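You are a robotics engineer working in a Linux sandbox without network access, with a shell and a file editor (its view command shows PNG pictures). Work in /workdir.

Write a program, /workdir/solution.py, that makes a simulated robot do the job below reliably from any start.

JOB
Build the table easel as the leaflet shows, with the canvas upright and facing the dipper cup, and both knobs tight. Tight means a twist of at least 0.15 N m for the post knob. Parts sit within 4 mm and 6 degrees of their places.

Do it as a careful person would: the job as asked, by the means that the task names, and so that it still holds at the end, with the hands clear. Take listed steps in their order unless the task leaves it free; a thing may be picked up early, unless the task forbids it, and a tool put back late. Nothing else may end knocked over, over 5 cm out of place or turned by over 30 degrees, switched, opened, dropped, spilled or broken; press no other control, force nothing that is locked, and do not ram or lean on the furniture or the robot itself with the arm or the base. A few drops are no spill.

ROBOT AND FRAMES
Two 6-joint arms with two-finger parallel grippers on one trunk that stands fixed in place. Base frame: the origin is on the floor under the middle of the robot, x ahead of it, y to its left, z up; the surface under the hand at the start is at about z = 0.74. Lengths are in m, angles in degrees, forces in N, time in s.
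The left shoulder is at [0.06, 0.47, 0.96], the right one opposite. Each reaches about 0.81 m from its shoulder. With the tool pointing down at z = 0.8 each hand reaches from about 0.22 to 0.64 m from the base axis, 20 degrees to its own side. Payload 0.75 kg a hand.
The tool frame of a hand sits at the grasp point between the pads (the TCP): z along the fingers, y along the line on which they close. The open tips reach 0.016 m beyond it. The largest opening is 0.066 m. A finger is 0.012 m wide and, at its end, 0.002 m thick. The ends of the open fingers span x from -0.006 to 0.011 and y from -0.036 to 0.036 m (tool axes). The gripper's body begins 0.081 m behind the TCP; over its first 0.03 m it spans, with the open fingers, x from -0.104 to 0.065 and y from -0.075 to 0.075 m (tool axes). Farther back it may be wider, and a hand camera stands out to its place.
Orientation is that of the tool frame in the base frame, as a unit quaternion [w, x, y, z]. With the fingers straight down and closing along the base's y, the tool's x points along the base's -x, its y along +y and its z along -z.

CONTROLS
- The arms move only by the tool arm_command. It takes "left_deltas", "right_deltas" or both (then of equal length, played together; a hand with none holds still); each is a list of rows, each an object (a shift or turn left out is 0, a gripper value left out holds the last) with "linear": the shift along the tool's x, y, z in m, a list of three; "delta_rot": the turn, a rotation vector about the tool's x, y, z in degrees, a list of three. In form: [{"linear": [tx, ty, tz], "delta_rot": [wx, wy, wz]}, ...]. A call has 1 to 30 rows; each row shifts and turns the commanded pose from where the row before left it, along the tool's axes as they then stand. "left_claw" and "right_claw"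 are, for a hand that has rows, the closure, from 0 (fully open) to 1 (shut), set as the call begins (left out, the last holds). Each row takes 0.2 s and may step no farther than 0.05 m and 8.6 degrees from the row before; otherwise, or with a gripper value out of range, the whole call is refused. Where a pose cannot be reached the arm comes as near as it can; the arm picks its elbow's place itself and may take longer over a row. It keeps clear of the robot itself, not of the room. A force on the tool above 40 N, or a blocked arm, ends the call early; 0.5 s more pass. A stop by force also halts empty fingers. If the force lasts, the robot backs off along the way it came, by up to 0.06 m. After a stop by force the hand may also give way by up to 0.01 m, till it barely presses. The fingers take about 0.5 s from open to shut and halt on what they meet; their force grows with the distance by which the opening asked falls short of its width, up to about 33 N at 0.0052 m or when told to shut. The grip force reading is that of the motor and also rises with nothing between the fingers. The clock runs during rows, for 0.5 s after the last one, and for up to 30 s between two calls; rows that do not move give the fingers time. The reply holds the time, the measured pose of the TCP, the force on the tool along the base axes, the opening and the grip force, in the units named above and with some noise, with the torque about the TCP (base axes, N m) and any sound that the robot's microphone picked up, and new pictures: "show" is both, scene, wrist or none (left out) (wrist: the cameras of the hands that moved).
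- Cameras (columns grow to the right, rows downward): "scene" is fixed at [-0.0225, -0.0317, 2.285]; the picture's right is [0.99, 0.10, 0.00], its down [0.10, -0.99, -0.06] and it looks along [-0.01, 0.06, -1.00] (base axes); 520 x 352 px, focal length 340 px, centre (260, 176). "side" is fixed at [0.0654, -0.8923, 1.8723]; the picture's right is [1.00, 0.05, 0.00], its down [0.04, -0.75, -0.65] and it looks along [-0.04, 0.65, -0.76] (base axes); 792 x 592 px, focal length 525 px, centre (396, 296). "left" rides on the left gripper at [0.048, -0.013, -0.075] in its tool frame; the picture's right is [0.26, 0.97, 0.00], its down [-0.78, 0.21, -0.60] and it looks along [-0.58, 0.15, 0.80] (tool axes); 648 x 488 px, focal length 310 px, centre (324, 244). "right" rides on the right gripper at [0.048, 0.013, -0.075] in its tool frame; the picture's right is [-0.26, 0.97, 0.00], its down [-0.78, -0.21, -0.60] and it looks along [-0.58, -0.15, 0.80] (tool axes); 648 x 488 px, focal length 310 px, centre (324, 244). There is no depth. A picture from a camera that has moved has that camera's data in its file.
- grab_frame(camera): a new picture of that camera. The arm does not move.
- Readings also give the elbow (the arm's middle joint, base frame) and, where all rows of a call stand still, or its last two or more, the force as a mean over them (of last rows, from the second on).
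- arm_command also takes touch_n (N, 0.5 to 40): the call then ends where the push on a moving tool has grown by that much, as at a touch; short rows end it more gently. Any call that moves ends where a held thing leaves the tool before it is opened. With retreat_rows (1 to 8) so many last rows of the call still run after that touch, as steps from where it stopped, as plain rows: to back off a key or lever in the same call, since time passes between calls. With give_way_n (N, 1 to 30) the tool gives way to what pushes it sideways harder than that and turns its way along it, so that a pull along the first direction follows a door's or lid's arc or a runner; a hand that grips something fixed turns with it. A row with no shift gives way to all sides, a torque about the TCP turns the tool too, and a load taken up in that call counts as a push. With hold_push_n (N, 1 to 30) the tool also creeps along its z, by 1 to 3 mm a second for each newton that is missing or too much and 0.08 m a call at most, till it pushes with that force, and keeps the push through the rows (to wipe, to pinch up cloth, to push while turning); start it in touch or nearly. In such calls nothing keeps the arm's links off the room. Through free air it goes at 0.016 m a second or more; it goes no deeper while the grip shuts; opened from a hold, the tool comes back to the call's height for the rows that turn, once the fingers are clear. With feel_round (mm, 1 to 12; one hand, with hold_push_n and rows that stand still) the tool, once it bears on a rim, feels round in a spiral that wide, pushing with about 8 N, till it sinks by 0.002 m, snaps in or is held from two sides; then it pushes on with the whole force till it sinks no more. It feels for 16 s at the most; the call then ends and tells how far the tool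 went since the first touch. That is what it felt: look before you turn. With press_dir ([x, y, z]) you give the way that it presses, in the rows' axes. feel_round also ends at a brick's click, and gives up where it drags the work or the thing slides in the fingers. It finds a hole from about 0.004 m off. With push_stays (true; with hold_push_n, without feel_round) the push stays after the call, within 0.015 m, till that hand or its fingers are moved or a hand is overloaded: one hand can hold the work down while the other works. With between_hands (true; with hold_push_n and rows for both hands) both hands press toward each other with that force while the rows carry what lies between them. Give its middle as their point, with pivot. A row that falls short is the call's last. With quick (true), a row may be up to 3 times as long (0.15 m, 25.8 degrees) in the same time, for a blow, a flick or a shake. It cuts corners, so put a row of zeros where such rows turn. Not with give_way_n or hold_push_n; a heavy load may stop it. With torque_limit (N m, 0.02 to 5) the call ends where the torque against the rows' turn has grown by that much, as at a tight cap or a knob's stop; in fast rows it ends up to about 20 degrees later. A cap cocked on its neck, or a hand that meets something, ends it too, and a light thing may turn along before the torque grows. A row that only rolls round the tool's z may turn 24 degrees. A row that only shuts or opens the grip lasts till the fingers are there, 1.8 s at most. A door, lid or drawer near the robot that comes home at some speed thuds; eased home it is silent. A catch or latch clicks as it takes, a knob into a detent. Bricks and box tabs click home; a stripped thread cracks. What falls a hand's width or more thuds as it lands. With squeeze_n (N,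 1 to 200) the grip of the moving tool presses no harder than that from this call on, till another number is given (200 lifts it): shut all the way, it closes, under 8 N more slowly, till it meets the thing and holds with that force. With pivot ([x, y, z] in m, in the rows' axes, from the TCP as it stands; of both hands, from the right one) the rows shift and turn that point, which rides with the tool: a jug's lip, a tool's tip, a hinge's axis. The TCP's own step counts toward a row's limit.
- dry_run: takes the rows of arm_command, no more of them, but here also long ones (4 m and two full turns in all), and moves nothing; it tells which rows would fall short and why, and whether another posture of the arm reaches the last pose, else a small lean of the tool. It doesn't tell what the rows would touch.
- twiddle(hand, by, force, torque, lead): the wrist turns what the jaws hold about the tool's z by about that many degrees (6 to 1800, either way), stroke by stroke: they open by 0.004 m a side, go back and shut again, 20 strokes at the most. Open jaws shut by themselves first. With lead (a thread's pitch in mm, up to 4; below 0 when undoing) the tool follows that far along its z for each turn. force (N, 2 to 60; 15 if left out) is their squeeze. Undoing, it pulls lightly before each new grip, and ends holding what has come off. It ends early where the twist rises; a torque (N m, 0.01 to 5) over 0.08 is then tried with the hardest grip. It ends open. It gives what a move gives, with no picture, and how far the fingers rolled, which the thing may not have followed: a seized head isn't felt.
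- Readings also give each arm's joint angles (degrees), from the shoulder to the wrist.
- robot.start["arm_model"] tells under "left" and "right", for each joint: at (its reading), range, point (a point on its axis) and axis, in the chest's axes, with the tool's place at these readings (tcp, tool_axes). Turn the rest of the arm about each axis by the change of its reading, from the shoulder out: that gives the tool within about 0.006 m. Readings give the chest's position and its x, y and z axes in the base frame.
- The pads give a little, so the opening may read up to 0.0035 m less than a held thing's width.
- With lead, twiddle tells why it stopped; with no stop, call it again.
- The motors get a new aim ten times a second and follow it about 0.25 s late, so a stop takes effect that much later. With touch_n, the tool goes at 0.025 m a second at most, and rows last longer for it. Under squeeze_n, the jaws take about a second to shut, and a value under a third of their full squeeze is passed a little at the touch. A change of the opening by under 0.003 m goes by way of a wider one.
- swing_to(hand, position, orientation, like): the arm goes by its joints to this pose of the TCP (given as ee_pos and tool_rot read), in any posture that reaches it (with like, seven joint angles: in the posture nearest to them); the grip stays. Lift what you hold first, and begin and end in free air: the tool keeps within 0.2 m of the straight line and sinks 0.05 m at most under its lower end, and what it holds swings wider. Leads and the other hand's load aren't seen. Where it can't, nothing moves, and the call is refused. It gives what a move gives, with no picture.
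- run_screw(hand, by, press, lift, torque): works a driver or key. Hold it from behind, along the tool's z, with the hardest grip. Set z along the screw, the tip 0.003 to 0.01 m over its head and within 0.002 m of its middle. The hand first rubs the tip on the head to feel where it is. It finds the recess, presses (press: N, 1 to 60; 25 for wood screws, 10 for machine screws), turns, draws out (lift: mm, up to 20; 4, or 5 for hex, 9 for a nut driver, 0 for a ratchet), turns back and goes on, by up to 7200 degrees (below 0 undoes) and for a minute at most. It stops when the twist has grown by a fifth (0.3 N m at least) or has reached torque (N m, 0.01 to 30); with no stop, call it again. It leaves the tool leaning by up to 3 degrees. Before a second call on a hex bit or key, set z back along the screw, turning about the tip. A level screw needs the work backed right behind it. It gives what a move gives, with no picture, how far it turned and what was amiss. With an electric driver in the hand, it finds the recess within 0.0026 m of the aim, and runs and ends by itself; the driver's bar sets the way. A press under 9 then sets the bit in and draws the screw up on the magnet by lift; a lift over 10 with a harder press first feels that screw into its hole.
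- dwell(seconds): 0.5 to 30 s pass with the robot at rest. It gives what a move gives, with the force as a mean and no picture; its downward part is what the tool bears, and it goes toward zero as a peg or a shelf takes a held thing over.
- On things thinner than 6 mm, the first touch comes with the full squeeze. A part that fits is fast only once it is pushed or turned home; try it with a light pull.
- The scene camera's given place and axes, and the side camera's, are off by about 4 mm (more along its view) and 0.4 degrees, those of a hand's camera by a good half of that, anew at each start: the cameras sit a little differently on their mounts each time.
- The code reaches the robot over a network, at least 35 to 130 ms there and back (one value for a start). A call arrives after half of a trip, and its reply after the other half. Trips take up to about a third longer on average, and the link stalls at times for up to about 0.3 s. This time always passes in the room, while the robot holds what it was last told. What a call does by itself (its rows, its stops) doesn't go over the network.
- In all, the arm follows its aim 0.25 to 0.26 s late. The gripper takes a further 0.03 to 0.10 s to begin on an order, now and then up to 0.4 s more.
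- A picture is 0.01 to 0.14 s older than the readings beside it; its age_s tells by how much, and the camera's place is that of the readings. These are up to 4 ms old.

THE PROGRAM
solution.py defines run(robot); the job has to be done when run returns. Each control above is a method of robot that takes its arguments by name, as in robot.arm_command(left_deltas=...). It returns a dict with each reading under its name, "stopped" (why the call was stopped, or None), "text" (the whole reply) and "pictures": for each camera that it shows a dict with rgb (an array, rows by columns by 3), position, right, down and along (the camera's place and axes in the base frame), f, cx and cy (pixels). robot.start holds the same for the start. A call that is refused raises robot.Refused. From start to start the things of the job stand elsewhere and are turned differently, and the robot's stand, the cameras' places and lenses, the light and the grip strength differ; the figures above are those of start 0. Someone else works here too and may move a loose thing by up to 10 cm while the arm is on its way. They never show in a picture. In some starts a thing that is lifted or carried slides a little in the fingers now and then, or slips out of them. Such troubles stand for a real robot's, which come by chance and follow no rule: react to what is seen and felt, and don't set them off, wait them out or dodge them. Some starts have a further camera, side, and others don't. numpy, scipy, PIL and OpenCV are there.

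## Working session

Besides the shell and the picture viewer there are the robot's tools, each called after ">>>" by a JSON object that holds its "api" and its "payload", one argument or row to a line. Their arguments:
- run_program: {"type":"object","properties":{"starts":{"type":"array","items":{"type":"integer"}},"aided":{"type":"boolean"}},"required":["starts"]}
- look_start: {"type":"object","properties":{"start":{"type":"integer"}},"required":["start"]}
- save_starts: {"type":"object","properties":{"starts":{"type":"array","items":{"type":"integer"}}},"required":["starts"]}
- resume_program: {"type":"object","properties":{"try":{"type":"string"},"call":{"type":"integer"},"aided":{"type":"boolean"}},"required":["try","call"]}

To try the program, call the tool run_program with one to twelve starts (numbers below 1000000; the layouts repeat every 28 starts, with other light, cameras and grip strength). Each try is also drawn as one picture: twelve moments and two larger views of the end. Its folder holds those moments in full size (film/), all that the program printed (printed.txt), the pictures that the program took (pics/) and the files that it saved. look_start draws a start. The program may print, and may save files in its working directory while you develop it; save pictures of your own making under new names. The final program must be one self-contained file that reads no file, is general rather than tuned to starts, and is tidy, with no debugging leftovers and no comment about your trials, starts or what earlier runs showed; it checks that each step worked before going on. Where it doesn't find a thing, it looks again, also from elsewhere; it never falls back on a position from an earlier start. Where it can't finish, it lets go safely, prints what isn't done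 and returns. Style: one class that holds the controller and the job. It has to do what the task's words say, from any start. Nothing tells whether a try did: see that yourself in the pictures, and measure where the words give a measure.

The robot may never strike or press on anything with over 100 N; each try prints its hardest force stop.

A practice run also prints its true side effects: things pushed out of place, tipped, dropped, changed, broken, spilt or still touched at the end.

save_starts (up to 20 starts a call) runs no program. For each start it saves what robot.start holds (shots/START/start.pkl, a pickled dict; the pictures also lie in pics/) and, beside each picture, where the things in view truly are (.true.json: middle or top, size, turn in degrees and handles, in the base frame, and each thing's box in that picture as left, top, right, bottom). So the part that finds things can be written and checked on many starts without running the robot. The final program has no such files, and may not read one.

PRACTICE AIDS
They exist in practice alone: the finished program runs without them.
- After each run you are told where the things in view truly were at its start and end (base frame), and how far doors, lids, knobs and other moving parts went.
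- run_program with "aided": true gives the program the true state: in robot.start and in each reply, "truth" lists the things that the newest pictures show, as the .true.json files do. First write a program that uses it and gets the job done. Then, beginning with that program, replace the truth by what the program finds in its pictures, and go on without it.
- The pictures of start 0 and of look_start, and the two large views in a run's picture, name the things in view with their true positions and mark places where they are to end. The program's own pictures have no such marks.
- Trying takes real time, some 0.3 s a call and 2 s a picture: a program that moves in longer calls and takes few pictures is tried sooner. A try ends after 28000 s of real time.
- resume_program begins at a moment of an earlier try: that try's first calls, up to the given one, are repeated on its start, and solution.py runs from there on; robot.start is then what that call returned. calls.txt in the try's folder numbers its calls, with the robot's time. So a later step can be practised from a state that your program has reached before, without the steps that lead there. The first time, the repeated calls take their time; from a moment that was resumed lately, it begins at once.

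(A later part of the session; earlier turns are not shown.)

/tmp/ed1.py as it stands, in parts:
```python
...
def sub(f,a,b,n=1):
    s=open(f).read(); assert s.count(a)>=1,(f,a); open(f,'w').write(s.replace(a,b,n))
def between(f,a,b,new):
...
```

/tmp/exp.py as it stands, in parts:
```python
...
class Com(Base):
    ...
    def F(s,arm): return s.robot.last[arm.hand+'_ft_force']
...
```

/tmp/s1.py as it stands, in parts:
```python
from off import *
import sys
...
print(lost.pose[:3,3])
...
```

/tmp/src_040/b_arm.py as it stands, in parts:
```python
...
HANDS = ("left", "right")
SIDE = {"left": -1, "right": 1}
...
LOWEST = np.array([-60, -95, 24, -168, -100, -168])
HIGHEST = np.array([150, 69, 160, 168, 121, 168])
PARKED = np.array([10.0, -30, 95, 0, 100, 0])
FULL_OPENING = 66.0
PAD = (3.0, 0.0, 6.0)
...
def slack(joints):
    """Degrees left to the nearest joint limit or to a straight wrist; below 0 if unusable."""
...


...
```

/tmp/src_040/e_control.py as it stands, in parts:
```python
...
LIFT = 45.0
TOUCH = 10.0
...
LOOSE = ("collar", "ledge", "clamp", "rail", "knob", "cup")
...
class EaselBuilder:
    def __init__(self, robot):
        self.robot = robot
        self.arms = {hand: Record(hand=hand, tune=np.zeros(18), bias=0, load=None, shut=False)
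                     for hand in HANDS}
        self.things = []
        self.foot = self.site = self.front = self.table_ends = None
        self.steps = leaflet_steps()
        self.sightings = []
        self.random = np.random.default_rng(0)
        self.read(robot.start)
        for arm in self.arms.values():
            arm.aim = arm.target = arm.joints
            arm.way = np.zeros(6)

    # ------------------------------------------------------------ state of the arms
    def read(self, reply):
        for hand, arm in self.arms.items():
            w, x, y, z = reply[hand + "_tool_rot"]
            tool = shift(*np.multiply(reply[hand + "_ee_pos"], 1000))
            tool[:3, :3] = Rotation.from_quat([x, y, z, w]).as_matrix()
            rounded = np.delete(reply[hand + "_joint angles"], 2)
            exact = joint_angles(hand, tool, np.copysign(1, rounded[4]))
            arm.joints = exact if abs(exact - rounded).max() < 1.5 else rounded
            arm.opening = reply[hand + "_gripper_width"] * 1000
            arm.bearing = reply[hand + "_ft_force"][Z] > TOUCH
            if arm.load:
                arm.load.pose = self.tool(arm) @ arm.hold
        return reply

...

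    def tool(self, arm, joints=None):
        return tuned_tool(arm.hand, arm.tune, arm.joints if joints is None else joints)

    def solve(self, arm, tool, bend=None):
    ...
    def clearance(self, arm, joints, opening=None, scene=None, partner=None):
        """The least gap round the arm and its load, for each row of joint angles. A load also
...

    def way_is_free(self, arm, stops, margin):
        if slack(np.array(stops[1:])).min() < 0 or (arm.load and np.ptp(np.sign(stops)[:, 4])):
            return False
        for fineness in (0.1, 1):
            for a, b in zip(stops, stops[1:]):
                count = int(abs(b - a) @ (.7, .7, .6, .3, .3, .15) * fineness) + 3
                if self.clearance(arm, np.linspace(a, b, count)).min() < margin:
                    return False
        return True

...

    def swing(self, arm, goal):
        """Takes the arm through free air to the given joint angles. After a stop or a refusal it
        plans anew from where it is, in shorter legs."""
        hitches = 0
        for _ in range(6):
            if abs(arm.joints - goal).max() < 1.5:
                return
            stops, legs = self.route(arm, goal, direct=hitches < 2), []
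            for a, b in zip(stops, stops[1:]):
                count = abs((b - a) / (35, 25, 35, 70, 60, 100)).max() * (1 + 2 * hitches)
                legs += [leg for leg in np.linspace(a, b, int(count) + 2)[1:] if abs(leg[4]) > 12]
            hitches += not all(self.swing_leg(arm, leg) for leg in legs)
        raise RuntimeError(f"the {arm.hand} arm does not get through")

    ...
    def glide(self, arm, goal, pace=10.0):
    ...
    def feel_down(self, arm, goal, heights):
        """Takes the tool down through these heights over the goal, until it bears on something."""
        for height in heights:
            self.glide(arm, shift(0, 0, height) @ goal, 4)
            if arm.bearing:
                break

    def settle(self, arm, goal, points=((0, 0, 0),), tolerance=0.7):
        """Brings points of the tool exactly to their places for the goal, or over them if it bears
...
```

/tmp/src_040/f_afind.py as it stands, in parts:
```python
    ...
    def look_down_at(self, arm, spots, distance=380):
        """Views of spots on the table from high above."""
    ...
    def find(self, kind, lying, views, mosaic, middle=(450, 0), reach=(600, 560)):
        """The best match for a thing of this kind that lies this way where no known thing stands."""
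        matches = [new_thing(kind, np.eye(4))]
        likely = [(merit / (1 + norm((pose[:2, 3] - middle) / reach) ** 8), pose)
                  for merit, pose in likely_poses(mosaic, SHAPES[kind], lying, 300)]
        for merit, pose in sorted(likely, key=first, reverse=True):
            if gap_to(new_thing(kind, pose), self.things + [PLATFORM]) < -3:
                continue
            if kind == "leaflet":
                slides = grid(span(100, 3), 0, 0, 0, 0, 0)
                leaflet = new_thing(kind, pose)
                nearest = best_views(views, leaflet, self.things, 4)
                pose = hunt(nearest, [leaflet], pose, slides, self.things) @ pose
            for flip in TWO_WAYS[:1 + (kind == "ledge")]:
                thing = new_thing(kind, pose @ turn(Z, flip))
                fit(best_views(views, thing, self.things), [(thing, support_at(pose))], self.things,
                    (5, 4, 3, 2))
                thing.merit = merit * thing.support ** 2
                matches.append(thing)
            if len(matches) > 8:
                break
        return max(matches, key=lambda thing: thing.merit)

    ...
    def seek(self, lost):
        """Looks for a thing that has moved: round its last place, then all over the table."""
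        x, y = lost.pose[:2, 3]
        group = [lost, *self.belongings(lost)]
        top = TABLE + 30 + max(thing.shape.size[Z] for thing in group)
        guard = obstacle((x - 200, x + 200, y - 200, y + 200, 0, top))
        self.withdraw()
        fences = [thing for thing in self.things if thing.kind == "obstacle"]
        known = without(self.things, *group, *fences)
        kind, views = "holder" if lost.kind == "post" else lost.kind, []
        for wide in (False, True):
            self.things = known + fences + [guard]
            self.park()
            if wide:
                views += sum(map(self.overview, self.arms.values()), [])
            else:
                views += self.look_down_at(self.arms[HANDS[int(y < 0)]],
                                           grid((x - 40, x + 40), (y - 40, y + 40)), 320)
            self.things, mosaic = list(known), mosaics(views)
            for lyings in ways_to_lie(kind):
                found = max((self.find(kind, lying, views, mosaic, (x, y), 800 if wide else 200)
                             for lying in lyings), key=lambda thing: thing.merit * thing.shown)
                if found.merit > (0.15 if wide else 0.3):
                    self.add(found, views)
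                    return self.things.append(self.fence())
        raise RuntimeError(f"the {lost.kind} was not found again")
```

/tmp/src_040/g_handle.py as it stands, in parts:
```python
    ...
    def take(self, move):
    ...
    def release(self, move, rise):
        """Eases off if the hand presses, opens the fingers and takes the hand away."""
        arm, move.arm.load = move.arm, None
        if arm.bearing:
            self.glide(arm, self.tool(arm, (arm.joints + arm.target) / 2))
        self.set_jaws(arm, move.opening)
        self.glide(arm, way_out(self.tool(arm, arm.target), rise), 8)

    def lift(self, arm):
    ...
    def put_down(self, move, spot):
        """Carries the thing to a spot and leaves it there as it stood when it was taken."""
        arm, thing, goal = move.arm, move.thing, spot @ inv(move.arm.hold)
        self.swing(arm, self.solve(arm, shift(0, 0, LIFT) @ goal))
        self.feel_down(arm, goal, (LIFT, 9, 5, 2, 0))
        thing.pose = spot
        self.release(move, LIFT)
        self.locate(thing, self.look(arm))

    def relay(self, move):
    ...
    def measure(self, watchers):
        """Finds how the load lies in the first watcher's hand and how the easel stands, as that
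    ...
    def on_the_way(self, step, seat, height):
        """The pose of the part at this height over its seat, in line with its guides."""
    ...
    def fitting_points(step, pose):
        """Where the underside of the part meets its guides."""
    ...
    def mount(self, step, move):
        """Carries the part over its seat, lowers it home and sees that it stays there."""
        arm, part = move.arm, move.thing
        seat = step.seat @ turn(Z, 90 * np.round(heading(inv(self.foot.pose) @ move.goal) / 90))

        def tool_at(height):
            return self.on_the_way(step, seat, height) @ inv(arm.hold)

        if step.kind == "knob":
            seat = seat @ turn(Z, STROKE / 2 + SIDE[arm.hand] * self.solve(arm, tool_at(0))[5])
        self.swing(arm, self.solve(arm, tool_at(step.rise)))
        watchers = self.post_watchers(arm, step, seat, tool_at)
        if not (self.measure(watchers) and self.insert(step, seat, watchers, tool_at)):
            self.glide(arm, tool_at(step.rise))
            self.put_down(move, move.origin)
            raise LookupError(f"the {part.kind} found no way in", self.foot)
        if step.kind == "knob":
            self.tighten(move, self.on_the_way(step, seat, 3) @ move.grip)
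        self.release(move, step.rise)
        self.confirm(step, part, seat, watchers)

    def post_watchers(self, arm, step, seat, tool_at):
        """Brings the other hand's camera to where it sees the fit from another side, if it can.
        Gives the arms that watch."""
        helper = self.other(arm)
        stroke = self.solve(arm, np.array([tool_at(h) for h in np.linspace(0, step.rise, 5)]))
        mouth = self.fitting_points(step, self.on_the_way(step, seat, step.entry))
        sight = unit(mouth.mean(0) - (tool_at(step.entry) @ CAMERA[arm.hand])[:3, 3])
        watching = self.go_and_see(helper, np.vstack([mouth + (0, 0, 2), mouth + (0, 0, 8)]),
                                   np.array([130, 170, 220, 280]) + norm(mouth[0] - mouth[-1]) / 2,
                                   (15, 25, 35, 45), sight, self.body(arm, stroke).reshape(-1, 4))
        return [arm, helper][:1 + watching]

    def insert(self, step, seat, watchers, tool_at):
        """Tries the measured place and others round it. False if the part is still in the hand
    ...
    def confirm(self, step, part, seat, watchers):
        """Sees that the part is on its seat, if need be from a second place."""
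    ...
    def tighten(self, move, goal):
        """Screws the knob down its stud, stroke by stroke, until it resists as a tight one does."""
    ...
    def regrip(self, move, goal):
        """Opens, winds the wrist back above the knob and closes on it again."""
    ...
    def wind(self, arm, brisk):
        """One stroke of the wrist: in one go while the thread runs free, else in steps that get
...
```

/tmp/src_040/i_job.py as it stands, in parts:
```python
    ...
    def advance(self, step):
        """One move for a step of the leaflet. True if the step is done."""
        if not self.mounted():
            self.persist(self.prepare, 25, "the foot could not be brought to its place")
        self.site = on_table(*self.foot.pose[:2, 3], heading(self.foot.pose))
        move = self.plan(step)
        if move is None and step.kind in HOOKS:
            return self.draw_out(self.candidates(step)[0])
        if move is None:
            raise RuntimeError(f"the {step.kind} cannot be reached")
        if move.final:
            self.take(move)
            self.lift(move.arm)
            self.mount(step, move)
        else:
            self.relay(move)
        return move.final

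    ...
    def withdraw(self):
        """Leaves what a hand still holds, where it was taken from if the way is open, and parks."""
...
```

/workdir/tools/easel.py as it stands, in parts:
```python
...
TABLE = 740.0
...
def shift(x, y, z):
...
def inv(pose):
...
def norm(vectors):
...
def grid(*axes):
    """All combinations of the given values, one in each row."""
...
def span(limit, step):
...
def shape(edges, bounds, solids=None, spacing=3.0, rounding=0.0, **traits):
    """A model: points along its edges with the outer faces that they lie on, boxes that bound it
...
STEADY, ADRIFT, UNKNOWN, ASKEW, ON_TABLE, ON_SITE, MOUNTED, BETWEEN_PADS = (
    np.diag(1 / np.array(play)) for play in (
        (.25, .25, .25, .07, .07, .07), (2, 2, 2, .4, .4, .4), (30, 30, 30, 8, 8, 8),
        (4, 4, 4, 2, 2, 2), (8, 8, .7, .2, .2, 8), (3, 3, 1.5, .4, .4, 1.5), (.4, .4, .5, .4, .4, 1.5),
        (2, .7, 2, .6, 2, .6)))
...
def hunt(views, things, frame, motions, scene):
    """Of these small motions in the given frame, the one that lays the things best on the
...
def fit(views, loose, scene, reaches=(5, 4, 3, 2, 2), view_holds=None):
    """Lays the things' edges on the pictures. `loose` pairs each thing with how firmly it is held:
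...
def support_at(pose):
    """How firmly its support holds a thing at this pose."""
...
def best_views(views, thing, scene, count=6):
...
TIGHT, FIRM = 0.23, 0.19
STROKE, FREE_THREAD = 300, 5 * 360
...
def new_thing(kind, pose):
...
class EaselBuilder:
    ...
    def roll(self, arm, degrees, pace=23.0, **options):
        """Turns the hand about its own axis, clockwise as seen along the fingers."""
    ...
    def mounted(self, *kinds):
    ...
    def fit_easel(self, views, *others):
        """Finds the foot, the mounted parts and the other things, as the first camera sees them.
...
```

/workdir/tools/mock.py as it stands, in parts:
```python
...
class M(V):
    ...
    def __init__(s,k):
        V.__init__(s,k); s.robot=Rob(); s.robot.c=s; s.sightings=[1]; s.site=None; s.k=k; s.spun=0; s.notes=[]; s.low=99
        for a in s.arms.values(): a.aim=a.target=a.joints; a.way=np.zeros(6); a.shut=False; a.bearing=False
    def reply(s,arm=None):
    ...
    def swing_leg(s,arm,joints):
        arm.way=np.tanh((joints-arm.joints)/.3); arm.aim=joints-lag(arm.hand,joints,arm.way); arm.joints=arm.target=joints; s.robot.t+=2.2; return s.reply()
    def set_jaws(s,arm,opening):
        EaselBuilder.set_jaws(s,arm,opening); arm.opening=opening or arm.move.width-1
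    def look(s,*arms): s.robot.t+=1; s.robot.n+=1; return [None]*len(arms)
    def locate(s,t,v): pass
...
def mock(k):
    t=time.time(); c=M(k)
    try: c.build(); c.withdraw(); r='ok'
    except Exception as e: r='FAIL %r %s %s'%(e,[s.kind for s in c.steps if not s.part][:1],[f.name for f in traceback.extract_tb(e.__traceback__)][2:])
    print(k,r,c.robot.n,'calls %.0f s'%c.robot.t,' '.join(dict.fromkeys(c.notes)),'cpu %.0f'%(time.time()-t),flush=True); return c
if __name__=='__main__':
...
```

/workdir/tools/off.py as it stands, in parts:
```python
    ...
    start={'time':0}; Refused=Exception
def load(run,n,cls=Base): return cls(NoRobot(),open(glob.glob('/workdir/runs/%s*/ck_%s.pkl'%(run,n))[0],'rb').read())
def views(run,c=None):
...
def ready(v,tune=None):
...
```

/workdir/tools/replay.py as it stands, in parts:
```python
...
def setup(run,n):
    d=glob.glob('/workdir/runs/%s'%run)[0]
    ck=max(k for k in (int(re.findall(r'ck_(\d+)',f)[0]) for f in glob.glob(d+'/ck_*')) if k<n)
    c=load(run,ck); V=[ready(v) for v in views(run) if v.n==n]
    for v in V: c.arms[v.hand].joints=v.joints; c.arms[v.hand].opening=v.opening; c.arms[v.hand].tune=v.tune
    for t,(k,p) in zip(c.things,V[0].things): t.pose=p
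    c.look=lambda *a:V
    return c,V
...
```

```bash
cd /workdir && python3 - <<'EOF'
exec(open('/tmp/ed1.py').read())
f='src/e_control.py'
between(f,"    def way_is_free(","    def swing(self",'''    def way_is_free(self, arm, stops, margins, cruising):
        """Whether the arm passes through the stops with a gap that grows from the margins at
        both ends to the cruising one."""
        if slack(stops[1:]).min() < 0 or (arm.load and np.ptp(np.sign(stops[:, 4]))):
            return False
        marks = np.r_[0, np.cumsum(abs(np.diff(stops, axis=0)) @ TRAVEL)]
        for pace in (100, 10):
            gone = np.linspace(0, marks[-1], int(marks[-1] / pace) + 3)
            joints = np.transpose([np.interp(gone, marks, angles) for angles in stops.T])
            needed = np.minimum(margins[0] + 0.1 * gone, margins[1] + 0.1 * gone[::-1])
            if (self.clearance(arm, joints) < np.minimum(needed, cruising)).any():
                return False
        return True

    def route(self, arm, goal, direct):
        """A free way to the goal, as the joint angles to pass through."""
        ends = np.array([arm.joints, goal])
        room = self.clearance(arm, ends)
        margins = np.minimum(room - 0.2 * abs(room), 20) - 0.5
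        if direct and self.way_is_free(arm, ends, margins, 30):
            return ends
        for attempt in range(800):
            noise = self.random.normal(0, 1, (2, 6)) * (1, .6, 1, 1, 1, 1) - (0, 1.5, 0, 0, 0, 0)
            detour = np.clip(ends + noise * (2 + attempt % 200 / 7), LOWEST, HIGHEST)
            detour[:, 2] = np.maximum(detour[:, 2], np.clip(ends[:, 2], 40, 60))
            stops = np.array([arm.joints, *detour, goal])
            cruising = (30, 20, 12, min(margins))[attempt // 200]
            if self.way_is_free(arm, stops, margins, cruising):
                return stops
        raise RuntimeError(f"the {arm.hand} arm found no free way")

''')
sub('src/b_arm.py','FULL_OPENING = 66.0','TRAVEL = np.array([7, 7, 6, 3, 3, 1.5])  # how far a degree of each joint moves hand or load\nFULL_OPENING = 66.0')
sub(f,'''        for arm in self.arms.values():
            self.swing(arm, PARKED)

    def swing_leg''','''        for arm in self.free_arms():
            self.swing(arm, PARKED)

    def swing_leg''')
sub(f,'''    def tool(self, arm, joints=None):''','''    def free_arms(self):
        return [arm for arm in self.arms.values() if not arm.load]

    def tool(self, arm, joints=None):''')
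sub(f,'arm.bearing = reply[hand + "_ft_force"][Z] > TOUCH','arm.push = reply[hand + "_ft_force"][Z]')
sub(f,'''        for height in heights:
            self.glide(arm, shift(0, 0, height) @ goal, 4)
            if arm.bearing:
                break''','''        enough = TOUCH
        for height in heights:
            self.glide(arm, shift(0, 0, height) @ goal, 4)
            if arm.push > enough:
                break
            enough = min(enough, max(arm.push, 1) + 4)''')
sub(f,'if arm.bearing:','if arm.push > TOUCH:')
g='src/g_handle.py'
sub(g,'if arm.bearing:','if arm.push > TOUCH:')
sub(g,'''        self.feel_down(arm, goal, (LIFT, 9, 5, 2, 0))''','''        if thing.kind not in LOOSE:
            self.settle(arm, shift(0, 0, 22) @ goal, arm.hold[None, :3, 3])
        self.feel_down(arm, goal, (15, 9, 5, 2, 0))''')
between(g,'''        self.swing(arm, self.solve(arm, tool_at(step.rise)))
        watchers''','''        if step.kind == "knob":
            self.tighten''','''        for _ in range(2):
            self.swing(arm, self.solve(arm, tool_at(step.rise)))
            watchers = self.post_watchers(arm, step, seat, tool_at)
            if self.measure(watchers) and self.insert(step, seat, watchers, tool_at):
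                break
            self.glide(arm, tool_at(step.rise))
            self.swing(arm, self.solve(arm, shift(0, 0, LIFT) @ move.origin @ move.grip))
            self.seek(self.foot)
        else:
            self.put_down(move, move.origin)
            return False
''')
sub(g,'''        self.confirm(step, part, seat, watchers)
''','''        self.confirm(step, part, seat, watchers)
        return True
''')
sub(g,'''lowers it home and sees that it stays there."""''','''lowers it home and sees that it stays there.
        False if it finds no way in and has been put back."""''')
sub(g,'''        mouth = self.fitting_points(step, self.on_the_way(step, seat, step.entry))''','''        if step.kind == "knob":
            stroke = np.vstack([stroke, stroke[1] - grid(0, 0, 0, 0, 0, range(0, 360, 20))])
        mouth = self.fitting_points(step, self.on_the_way(step, seat, step.entry))''')
sub('src/i_job.py','''        if move.final:
            self.take(move)
            self.lift(move.arm)
            self.mount(step, move)
        else:
            self.relay(move)
        return move.final''','''        if not move.final:
            return self.relay(move)
        self.take(move)
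        self.lift(move.arm)
        return self.mount(step, move)''')
h='src/f_afind.py'
sub(h,'''        self.withdraw()
        fences''','''        if all(arm.load is None or arm.load is lost for arm in self.arms.values()):
            self.withdraw()
        fences''')
sub(h,'''sum(map(self.overview, self.arms.values()), [])''','''sum(map(self.overview, self.free_arms()), [])''')
sub(h,'''                views += self.look_down_at(self.arms[HANDS[int(y < 0)]],
                                           grid((x - 40, x + 40), (y - 40, y + 40)), 320)''','''                nearest = min(self.free_arms(), key=lambda arm: SIDE[arm.hand] * y)
                views += self.look_down_at(nearest, grid((x - 40, x + 40), (y - 40, y + 40)), 320)''')
EOF
sed -i 's/a.bearing=False/a.push=0/' tools/mock.py; sed -i 's/s.robot.t+=2.2; return s.reply()/s.robot.t+=2.2; s.reply(); return True/' tools/mock.py
python3 - <<'EOF'
exec(open('/tmp/ed1.py').read())
sub('/workdir/tools/mock.py',"    def look(s,*arms)","""    def way_is_free(s,arm,stops,margins,cruising):
        r=EaselBuilder.way_is_free(s,arm,stops,margins,cruising); s.tries=getattr(s,'tries',0)+1
        if r:
            s.cr=getattr(s,'cr',[])+[(cruising,s.tries)]; s.tries=0
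            if cruising<30: s.notes.append('cruise %.0f %s %s'%(cruising,margins.round(0),arm.load and arm.load.kind))
        return r
    def look(s,*arms)""")
sub('/workdir/tools/mock.py',"'cpu %.0f'%(time.time()-t),flush=True); return c","'routes %d tries %d'%(len(c.cr),sum(b for a,b in c.cr)),'cpu %.0f'%(time.time()-t),flush=True); return c")
EOF
./mk.py; cat vm; ./vm 0 1 2 3 4 5 6 7
```

```text
#!/bin/bash
export OMP_NUM_THREADS=1 OPENBLAS_NUM_THREADS=1
echo "$@" | tr ' ' '\n' | timeout 560 xargs -P2 -n1 /workdir/py /workdir/tools/mock.py 2>&1 | sort -n
0 ok 697 calls 1622 s  routes 63 tries 882 cpu 64
1 ok 674 calls 1562 s  routes 59 tries 882 cpu 58
2 ok 591 calls 1375 s  routes 53 tries 666 cpu 54
3 ok 673 calls 1565 s cruise 12 [20. 10.] cup routes 61 tries 1156 cpu 59
4 ok 645 calls 1495 s  routes 57 tries 590 cpu 55
5 ok 631 calls 1470 s  routes 57 tries 711 cpu 52
6 ok 674 calls 1563 s cruise 20 [20. 10.] cup routes 60 tries 1016 cpu 68
7 ok 676 calls 1567 s cruise 20 [11. 17.] None routes 61 tries 888 cpu 66
```

```bash
cd /workdir && cat > /tmp/c1.py <<'EOF'
from off import *
import sys,re
def check(c,V,part):
    seated=part.support,part.pose
    lifts=grid(0,0,range(3,60),0,span(3,1) if part.shape.size[0]>100 else 0,0)
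    part.pose=hunt(V,[part],part.pose,lifts,c.things)@part.pose
    fit(V,[(part,MOUNTED)],c.things,(3,2,2))
    return seated[0],part.support,(inv(seated[1])@part.pose)[2,3]
for run in sys.argv[1:]:
    d='/workdir/runs/'+run
    cks=sorted(int(re.findall(r'ck_(\d+)',f)[0]) for f in glob.glob(d+'/ck_*'))
    AV=views(run); out=[];out2=[]
    for l in open(d+'/log.txt'):
        if 'SEAT' not in l: continue
        n=int(l[1:].split()[0]); ck=[k for k in cks if k>=n][0]
        for drop,o in ((0,out),(6,out2)):
            c=load(run,ck); V=[ready(v,c.arms[v.hand].tune) for v in AV if v.n==n]
            part=c.mounted()[-1]; part.seat=shift(0,0,-drop)@part.seat
            ok=c.fit_easel(V); t=time.process_time()
            a,b,h=check(c,V,part)
            o.append('%s%d %.2f/%.2f@%.0f%s'%(part.kind[:4],len(V),a,b,h,'!' if (b>a+.05 and h>3)!=(drop>0) else ''))
            for v in V: v.maps=v.image=v.free=None
    print(run,' '.join(out)); print('     +6',' '.join(out2),flush=True)
EOF
(./py /tmp/c1.py 040_start140 040_start141 040_start142 040_start143 > /tmp/c1a.txt 2>&1 &); ./py /tmp/c1.py 040_start149 040_start144 040_start145 038_start80; sleep 15; cat /tmp/c1a.txt
```

```text
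040_start149 post2 0.83/0.75@3 post2 0.82/0.75@2 coll2 0.88/0.73@2 coll2 0.88/0.74@2 ledg2 0.86/0.62@3 canv2 0.86/0.61@3 clam2 0.85/0.60@3 rail2 0.74/0.57@3 knob2 0.58/0.54@5 knob2 0.82/0.66@3 cup2 0.84/0.40@2
     +6 post2 0.57/0.83@6 post2 0.54/0.79@5 coll2 0.51/0.87@6 coll2 0.48/0.90@6 ledg2 0.85/0.62@3! canv2 0.58/0.82@5 clam2 0.36/0.88@5 rail2 0.48/0.58@6 knob2 0.41/0.48@18 knob2 0.48/0.80@6 cup2 0.33/0.87@6
040_start144 post2 0.80/0.73@3 post2 0.78/0.71@3 coll2 0.80/0.75@2 coll2 0.87/0.65@3 ledg2 0.92/0.80@2 canv2 0.83/0.61@3 clam2 0.89/0.68@2 rail2 0.71/0.63@3 knob2 0.88/0.61@3 knob2 0.76/0.60@2 cup2 0.83/0.71@2
     +6 post2 0.47/0.81@6 post2 0.49/0.79@7 coll2 0.44/0.81@6 coll2 0.46/0.87@7 ledg2 0.90/0.91@2! canv2 0.57/0.84@5 clam2 0.54/0.89@4 rail2 0.52/0.50@5! knob2 0.56/0.56@3! knob2 0.47/0.77@5 cup2 0.30/0.85@7
040_start145 post2 0.86/0.80@3 post2 0.83/0.73@3 coll2 0.90/0.75@3 coll2 0.83/0.73@3 ledg2 0.95/0.81@2 canv2 0.90/0.70@3 clam2 0.93/0.61@3 rail2 0.86/0.62@3 knob2 0.87/0.56@3 knob2 0.80/0.60@2 cup2 0.86/0.37@3
     +6 post2 0.58/0.86@7 post2 0.48/0.84@6 coll2 0.48/0.88@6 coll2 0.43/0.82@6 ledg2 0.88/0.94@2! canv2 0.56/0.90@6 clam2 0.48/0.94@4 rail2 0.56/0.79@3! knob2 0.51/0.86@7 knob2 0.45/0.85@7 cup2 0.28/0.87@7
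038_start80 post2 0.85/0.80@3 post2 0.83/0.71@3 coll2 0.80/0.73@2 coll2 0.88/0.70@2 ledg2 0.93/0.66@3 canv2 0.60/0.57@3 clam2 0.57/0.74@2 rail2 0.75/0.59@3 knob2 0.87/0.56@3 knob2 0.78/0.57@2 cup2 0.87/0.40@3
     +6 post2 0.62/0.86@6 post2 0.46/0.82@6 coll2 0.51/0.79@6 coll2 0.53/0.94@7 ledg2 0.93/0.69@3! canv2 0.48/0.64@9 clam2 0.25/0.91@10 rail2 0.75/0.59@3! knob2 0.78/0.59@3! knob2 0.48/0.81@7 cup2 0.33/0.88@6
040_start140 post2 0.76/0.73@3 post2 0.76/0.72@3 coll2 0.82/0.72@3 coll2 0.77/0.69@3 ledg2 0.92/0.93@2 canv2 0.79/0.60@3 clam2 0.84/0.59@3 rail2 0.80/0.63@3 knob2 0.83/0.58@2 knob2 0.77/0.65@3 cup2 0.76/0.46@2
     +6 post2 0.55/0.79@6 post2 0.55/0.76@7 coll2 0.45/0.82@6 coll2 0.42/0.83@6 ledg2 0.88/0.89@2! canv2 0.53/0.78@6 clam2 0.41/0.84@4 rail2 0.54/0.61@6 knob2 0.71/0.52@3! knob2 0.39/0.76@6 cup2 0.32/0.74@6
040_start141 post2 0.74/0.72@2 post2 0.77/0.75@3 coll2 0.78/0.69@3 coll2 0.80/0.71@2 ledg2 0.93/0.93@2 canv2 0.86/0.64@3 clam2 0.77/0.58@3 rail2 0.76/0.59@3 knob2 0.80/0.61@3 knob2 0.77/0.51@2 cup2 0.75/0.46@2
     +6 post2 0.50/0.75@5 post2 0.53/0.76@6 coll2 0.36/0.77@6 coll2 0.40/0.80@6 ledg2 0.72/0.91@3 canv2 0.58/0.87@6 clam2 0.41/0.85@5 rail2 0.48/0.56@5 knob2 0.45/0.78@7 knob2 0.44/0.83@7 cup2 0.29/0.70@6
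040_start142 post2 0.83/0.80@3 post2 0.79/0.68@3 coll2 0.86/0.75@2 coll2 0.80/0.75@2 ledg2 0.87/0.86@2 canv2 0.80/0.60@3 clam2 0.86/0.56@3 rail2 0.78/0.64@3 knob2 0.82/0.60@3 knob2 0.79/0.55@2 cup2 0.80/0.29@3
     +6 post2 0.59/0.82@5 post2 0.47/0.80@6 coll2 0.50/0.82@7 coll2 0.43/0.81@6 ledg2 0.85/0.85@2! canv2 0.52/0.85@5 clam2 0.44/0.87@4 rail2 0.53/0.58@4! knob2 0.49/0.75@7 knob2 0.45/0.82@7 cup2 0.26/0.81@6
040_start143 post2 0.81/0.81@2 post2 0.83/0.78@3 coll2 0.84/0.79@2 coll2 0.86/0.79@2 ledg2 0.90/0.90@2 canv2 0.88/0.64@3 clam2 0.85/0.69@3 rail2 0.79/0.69@3 knob2 0.81/0.49@3 knob2 0.82/0.56@2 cup2 0.80/0.65@2
     +6 post2 0.58/0.81@6 post2 0.50/0.83@7 coll2 0.48/0.84@6 coll2 0.48/0.85@6 ledg2 0.90/0.90@2! canv2 0.58/0.87@5 clam2 0.47/0.88@4 rail2 0.56/0.66@7 knob2 0.43/0.81@6 knob2 0.45/0.84@7 cup2 0.30/0.79@6
```

```bash
cd /workdir && python3 - <<'EOF'
import re,glob,collections
S=collections.defaultdict(list); R=collections.Counter(); F=collections.Counter(); N=collections.Counter(); SUP=collections.defaultdict(list)
for f in sorted(glob.glob('runs/038_*/log.txt')+glob.glob('runs/040_*/log.txt')):
    h=None; rubs=0
    for l in open(f):
        m=re.search(r'   h (-?[\d.]+)',l)
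        if m: h=float(m[1])
        if 'RUB' in l: rubs+=1
        m=re.search(r'LOWER (\w+) (\w+)',l)
        if m:
            k=m[1]; R[k]+=rubs; rubs=0
            if m[2]=='True': S[k].append(h); N[k]+=1
            else: F[k]+=1
        m=re.search(r'(\w+) ([\d.]+)/\d+ SEAT',l)
        if m: SUP[m[1]].append(float(m[2]))
for k in S: print(k,N[k],'fails',F[k],'rubs',R[k],'h',sorted(S[k])[::max(1,len(S[k])//6)],max(S[k]),'sup',sorted(SUP[k])[:4])
EOF
```

```text
post 46 fails 0 rubs 15 h [-2.2, -0.3, 0.1, 0.3, 0.5, 1.0, 1.8] 3.7 sup [0.73, 0.76, 0.77, 0.77]
collar 46 fails 1 rubs 4 h [0.3, 0.6, 0.8, 1.0, 1.2, 1.9, 3.9] 4.9 sup [0.75, 0.75, 0.76, 0.78]
ledge 22 fails 1 rubs 2 h [0.5, 0.7, 0.9, 1.1, 1.3, 1.5, 1.8, 7.2] 7.2 sup [0.86, 0.87, 0.87, 0.9]
canvas 22 fails 3 rubs 8 h [-1.1, -0.5, -0.3, 0.1, 0.4, 0.6, 1.1, 1.9] 1.9 sup [0.63, 0.71, 0.72, 0.79]
clamp 22 fails 4 rubs 1 h [0.1, 0.5, 0.6, 0.7, 0.8, 0.9, 1.5, 5.4] 5.4 sup [0.57, 0.77, 0.78, 0.79]
rail 21 fails 3 rubs 1 h [-0.1, 0.2, 0.3, 0.5, 0.7, 1.0, 1.3] 3.2 sup [0.71, 0.74, 0.76, 0.77]
knob 42 fails 3 rubs 0 h [4.8, 5.7, 5.9, 6.0, 6.2, 6.5] 7.0 sup [0.55, 0.75, 0.76, 0.77]
cup 21 fails 1 rubs 0 h [0.3, 0.5, 0.6, 0.7, 0.7, 0.8, 1.1] 4.0 sup [0.73, 0.74, 0.74, 0.74]
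```

```bash
cd /workdir && python3 - <<'EOF'
exec(open('/tmp/ed1.py').read())
g='src/g_handle.py'
between(g,"    def tighten(self","    def regrip(",'''    def tighten(self, move, goal):
        """Screws the knob down its stud, stroke by stroke, until it resists as a tight one does.
        A stroke that meets resistance long before the thread's end is taken back."""
        arm, total, greatest, firm_strokes = move.arm, 0, 0, 0
        centred = arm.load and norm((arm.hold - inv(move.grip))[:2, 3]) < 2.5
        arm.load = None
        for stroke in range(18):
            if stroke or not centred:
                self.regrip(move, goal)
            turned, greatest = self.wind(arm, brisk=total < FREE_THREAD - 1 and greatest < 0.15)
            if greatest > FIRM and total + turned < FREE_THREAD / 2:
                self.roll(arm, -turned, pace=12)
                continue
            total, firm_strokes = total + turned, firm_strokes + (greatest > FIRM)
            if greatest > TIGHT or firm_strokes > 1:
                return
        raise RuntimeError("a knob does not become tight")

''')
EOF
./mk.py; ./py /tmp/s1.py 038_start62 570 foot "(366,-21)" 4 | head -3;  ./py /tmp/s1.py 038_start62 570 foot "(366,-21)" 8 | head -3; ./py /tmp/s1.py 038_start62 570 foot "(366,-21)" 12 | head -3
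```

```text
[(578, 'right'), (580, 'right'), (582, 'right'), (584, 'right'), (588, 'left'), (590, 'left'), (592, 'left'), (594, 'left'), (598, 'right'), (600, 'right'), (602, 'right'), (604, 'right')]
[365.72 -21.49 740.  ]
roll 0 pitch 0 z 0 [367. -22. 740.] yaw -91 m 0.24 s 0.68/222 4.6s
[(578, 'right'), (580, 'right'), (582, 'right'), (584, 'right'), (588, 'left'), (590, 'left'), (592, 'left'), (594, 'left'), (598, 'right'), (600, 'right'), (602, 'right'), (604, 'right')]
[365.72 -21.49 740.  ]
roll 0 pitch 0 z 0 [367. -22. 740.] yaw -91 m 0.25 s 0.64/446 6.2s
[(578, 'right'), (580, 'right'), (582, 'right'), (584, 'right'), (588, 'left'), (590, 'left'), (592, 'left'), (594, 'left'), (598, 'right'), (600, 'right'), (602, 'right'), (604, 'right')]
[365.72 -21.49 740.  ]
roll 0 pitch 0 z 0 [367. -22. 740.] yaw -91 m 0.20 s 0.58/632 7.4s
```

View /workdir/view/a.png

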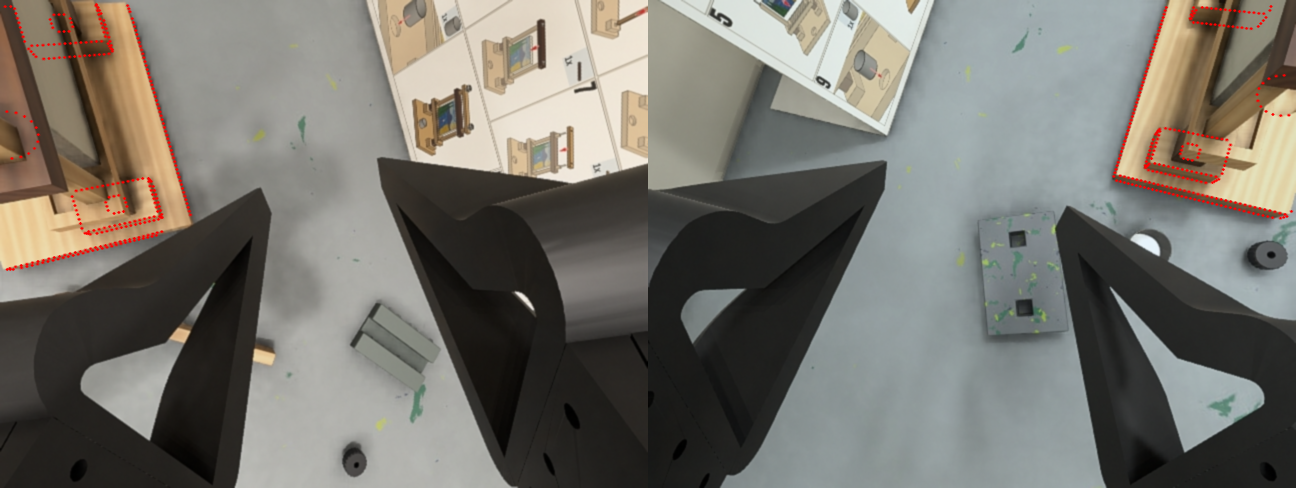

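```bash
cd /workdir && python3 - <<'EOF'
exec(open('/tmp/ed1.py').read())
h='src/f_afind.py'
sub(h,'''                fit(best_views(views, thing, self.things), [(thing, support_at(pose))], self.things,
                    (5, 4, 3, 2))''','''                scene = self.things + [new_thing(part.kind, pose @ part.seat)
                                       for part in self.mounted() if kind == "foot"]
                fit(best_views(views, thing, scene), [(thing, support_at(pose))], scene, (5, 4, 3, 2))''')
sub(h,'''                views += self.look_down_at(nearest, grid((x - 40, x + 40), (y - 40, y + 40)), 320)''','''                views += self.look_down_at(nearest, grid((x - 40, x + 40), (y - 40, y + 40)),
                                           max(320, top - TABLE + 150))''')
EOF
./mk.py; ./py /tmp/s1.py 038_start62 570 foot "(366,-21)" 4 | head -3 | tail -1; ./py /tmp/s1.py 038_start62 570 foot "(366,-21)" 12 | head -3 | tail -1; grep -H "^Looking again.*slipped" runs/03[4-9]*/printed.txt runs/040*/printed.txt; cat /tmp/sl.py | head -30
```

```text
roll 0 pitch 0 z 0 [367. -22. 740.] yaw -91 m 0.43 s 0.90/149 4.9s
roll 0 pitch 0 z 0 [367. -22. 740.] yaw -91 m 0.40 s 0.83/387 7.6s
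runs/034_start13/printed.txt:Looking again: the clamp slipped out of the fingers.
runs/037_start44/printed.txt:Looking again: the ledge slipped out of the fingers.
runs/037_start44/printed.txt:Looking again: the clamp slipped out of the fingers.
runs/038_start56/printed.txt:Looking again: the clamp slipped out of the fingers.
runs/038_start62/printed.txt:Looking again: the rail slipped out of the fingers.
runs/038_start80/printed.txt:Looking again: the clamp slipped out of the fingers.
runs/038_start80/printed.txt:Looking again: the rail slipped out of the fingers.
import glob,re,os,sys
for d in sorted(glob.glob('/workdir/runs/03[4678]_start*')):
    f=d+'/log.txt' if os.path.exists(d+'/log.txt') else d+'/printed.txt'
    if not os.path.exists(f): continue
    out=[]; kind=None; n=0
    for l in open(f):
        m=re.search(r'\] take (\w+).*(final|\])$',l)
        if m: kind=m[1]; n+=1
        m=re.search(r'\[(\d+) .* hold \[(.*)\]',l)
        if m:
            v=[float(x) for x in m[2].split()]
            if (v[0]**2+v[2]**2+v[1]**2)**.5>3.5: out.append('%s@%s %.0f,%.0f,%.0f'%(kind,m[1],*v[:3]))
        if l.startswith('Looking'): out.append(l[19:].strip().replace(' slipped out of the fingers.',' SLIP').replace(' is not where it was.',' moved'))
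    if out: print(d[14:],n,'; '.join(out))
```

```bash
cd /workdir && awk 'length>100 {print FILENAME":"FNR": "$0}' src/*.py; python3 -m pyflakes solution.py 2>&1 | head; which ruff flake8 black pylint
```

```text
src/b_arm.py:84:         load[:bearers] += (np.cross(centre - pivots, (0, 0, -newtons / 1000)) * axes).sum(1)[:bearers]
src/b_arm.py:104:         grid((-6, 11), (-side - 3, side + 3), 16, 0), grid((-20, 26), (-side - 25, side + 25), -45, 0),
src/d_vision.py:7:         (4, 4, 4, 2, 2, 2), (8, 8, .7, .2, .2, 8), (3, 3, 1.5, .4, .4, 1.5), (.4, .4, .5, .4, .4, 1.5),
src/d_vision.py:35:     hidden = meeting(balls[:, :3], balls[:, 3] + 2).any(0) if len(balls) else np.zeros(len(rays), bool)
src/d_vision.py:57:     outward = np.where(silhouette[:, None], aside * (aside * model.faces).sum(1)[:, None], model.faces)
src/d_vision.py:99:     maps = (strength * np.clip(4 * np.cos(direction - k * np.pi / 6) - 2.6, 0, 1) for k in range(12))
src/d_vision.py:100:     return np.array([cv2.GaussianBlur(cv2.dilate(m.astype(np.uint8), brush), (0, 0), 1) for m in maps])
src/d_xsearch.py:93:     """Poses of a model over a level spot: rolled over, propped up at one end or lying on something."""
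src/d_xsearch.py:109:     """The colour at these points of a thing, in proportion to the middling colour of each picture."""
src/d_xsearch.py:116:         colours.append(view.image[at][view.free[at]] / np.median(view.image[view.free][::17], axis=0))
src/e_control.py:31:         *(new_step("knob", x, POST_LINE, WOOD_TOP + 12, STUD_TOP, STUD_TOP + 5, 4.5) for x in POSTS_AT),
src/e_control.py:63:     "ledge": make_grips([(x, 0, 13.5, abs(x) / 2) for x in (0, 5, -5)], TWO_WAYS, span(50, 2), 18, 48),
src/e_control.py:78:     "cup": make_grips([(0, 0, 20, 0)], ALL_WAYS, (-50, -45, 45, 50, 55, 60), 0, 38, shortfalls=(3, 6)),
src/e_control.py:106:     return Record(arm=option.arm, thing=option.thing, goal=option.pose, cost=option.costs[up, index],
src/e_control.py:107:                   bend=1 - 2 * up, grip=grips.tool[index], sink=grips.sink[index], width=grips.width,
src/e_control.py:117:     """Groups of the poses over a spot on the table in which a thing may be found, the likelier first."""
src/e_control.py:301:                                         orientation=[w, x, y, z], like=np.insert(aim, 2, 0).tolist())
src/f_afind.py:89:         return [PLATFORM, self.table_ends, obstacle((-400, self.front - overhang, -900, 900, 0, 830))]
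src/f_afind.py:92:         """The best match for a thing of this kind that lies this way where no known thing stands."""
src/f_afind.py:108:                 fit(best_views(views, thing, scene), [(thing, support_at(pose))], scene, (5, 4, 3, 2))
src/f_afind.py:122:                 painted.append((np.log(colours[:, 2] / colours[:, 0]) > 0.3).sum() / (len(colours) + 20))
src/f_afind.py:133:                 fit(best_views(views, post, self.things), [(post, ON_TABLE)], self.things, (4, 3, 2))
src/f_plan.py:12:         joints = self.solve(arm, np.concatenate([stroke, [(stroke[0] + away) / 2, away]]), 1 - 2 * up)
src/f_plan.py:21:             tight = np.min([gap.min(0) - grips.berth, gap[-1] - 8, 2 * fingers - 2, palm - 3], axis=0)
src/f_plan.py:24:                 + np.maximum(14 - room[usable], 0) + 10 * np.maximum(3 - np.minimum(tight, room[usable]), 0)
src/f_plan.py:31:                           costs=self.rate(arm, thing, pose, rise, grips, scene, wanted) + grips.cost)
src/f_plan.py:91:         """A move to a free spot on the table: one from which the part can go straight to the seat of
src/f_plan.py:138:         part, places = moves[0].thing, self.random.uniform((280, -200, 840), (520, 200, 1120), (6000, 3))
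src/f_plan.py:144:             strokes.append(self.solve(move.arm, np.stack([tools, way_out(tools, LIFT)], 1), move.bend))
src/f_plan.py:150:             room = [gap_to(part, others, pose), gaps_between(bodies[0], bodies[1].reshape(-1, 4)) + 15]
src/f_plan.py:151:             room += [self.clearance(move.arm, own, move.opening, others, self.body(self.other(move.arm), PARKED))
src/f_plan.py:206:         """A move that takes the part for a step out of the foot's way, or to a spot from which it can
src/g_handle.py:136:         self.set_easel(hunt(views[:1], easel, views[0].pose, sideways, self.things) @ self.foot.pose)
src/g_handle.py:138:             error = hunt([view], easel + [thing for thing, _ in others], view.pose, sideways, self.things)
src/g_handle.py:239:                 self.settle(arm, aside @ tool_at(step.entry + 2), self.fitting_points(step, arm.hold))
src/i_job.py:26:             if not step.prepared or step.kind in LOOSE and self.swept(path, self.candidates(step)[:1]):
src/i_job.py:63:             self.persist(functools.partial(self.advance, step), 8, f"the {step.kind} does not go in")
python3.13: No module named pyflakeswhich: no ruff in (/usr/local/sbin:/usr/local/bin:/usr/sbin:/usr/bin:/sbin:/bin)
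which: no flake8 in (/usr/local/sbin:/usr/local/bin:/usr/sbin:/usr/bin:/sbin:/bin)
which: no black in (/usr/local/sbin:/usr/local/bin:/usr/sbin:/usr/bin:/sbin:/bin)
which: no pylint in (/usr/local/sbin:/usr/local/bin:/usr/sbin:/usr/bin:/sbin:/bin)
```

```bash
cd /workdir && ls && wc -l src/*.py && awk 'length>100 {print FILENAME":"FNR": "length}' src/*.py | head -60
```

```text
exp
lg
mk.py
mkx.sh
pics
py
runs
shots
solution.py
src
st
start0
tools
va
view
vm
   111 src/a_geometry.py
   110 src/b_arm.py
   201 src/c_models.py
   184 src/d_vision.py
   119 src/d_xsearch.py
   496 src/e_control.py
   181 src/f_afind.py
   232 src/f_plan.py
   329 src/g_handle.py
    86 src/i_job.py
     3 src/z_main.py
  2052 total
src/b_arm.py:84: 102
src/b_arm.py:104: 103
src/d_vision.py:7: 103
src/d_vision.py:35: 103
src/d_vision.py:57: 103
src/d_vision.py:99: 101
src/d_vision.py:100: 103
src/d_xsearch.py:93: 103
src/d_xsearch.py:109: 102
src/d_xsearch.py:116: 102
src/e_control.py:31: 104
src/e_control.py:63: 103
src/e_control.py:78: 103
src/e_control.py:106: 101
src/e_control.py:107: 101
src/e_control.py:117: 105
src/e_control.py:301: 101
src/f_afind.py:89: 102
src/f_afind.py:92: 101
src/f_afind.py:108: 102
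src/f_afind.py:122: 105
src/f_afind.py:133: 101
src/f_plan.py:12: 102
src/f_plan.py:21: 102
src/f_plan.py:24: 108
src/f_plan.py:31: 101
src/f_plan.py:91: 101
src/f_plan.py:138: 105
src/f_plan.py:144: 103
src/f_plan.py:150: 103
src/f_plan.py:151: 113
src/f_plan.py:206: 102
src/g_handle.py:136: 101
src/g_handle.py:138: 106
src/g_handle.py:239: 102
src/i_job.py:26: 103
src/i_job.py:63: 101
```

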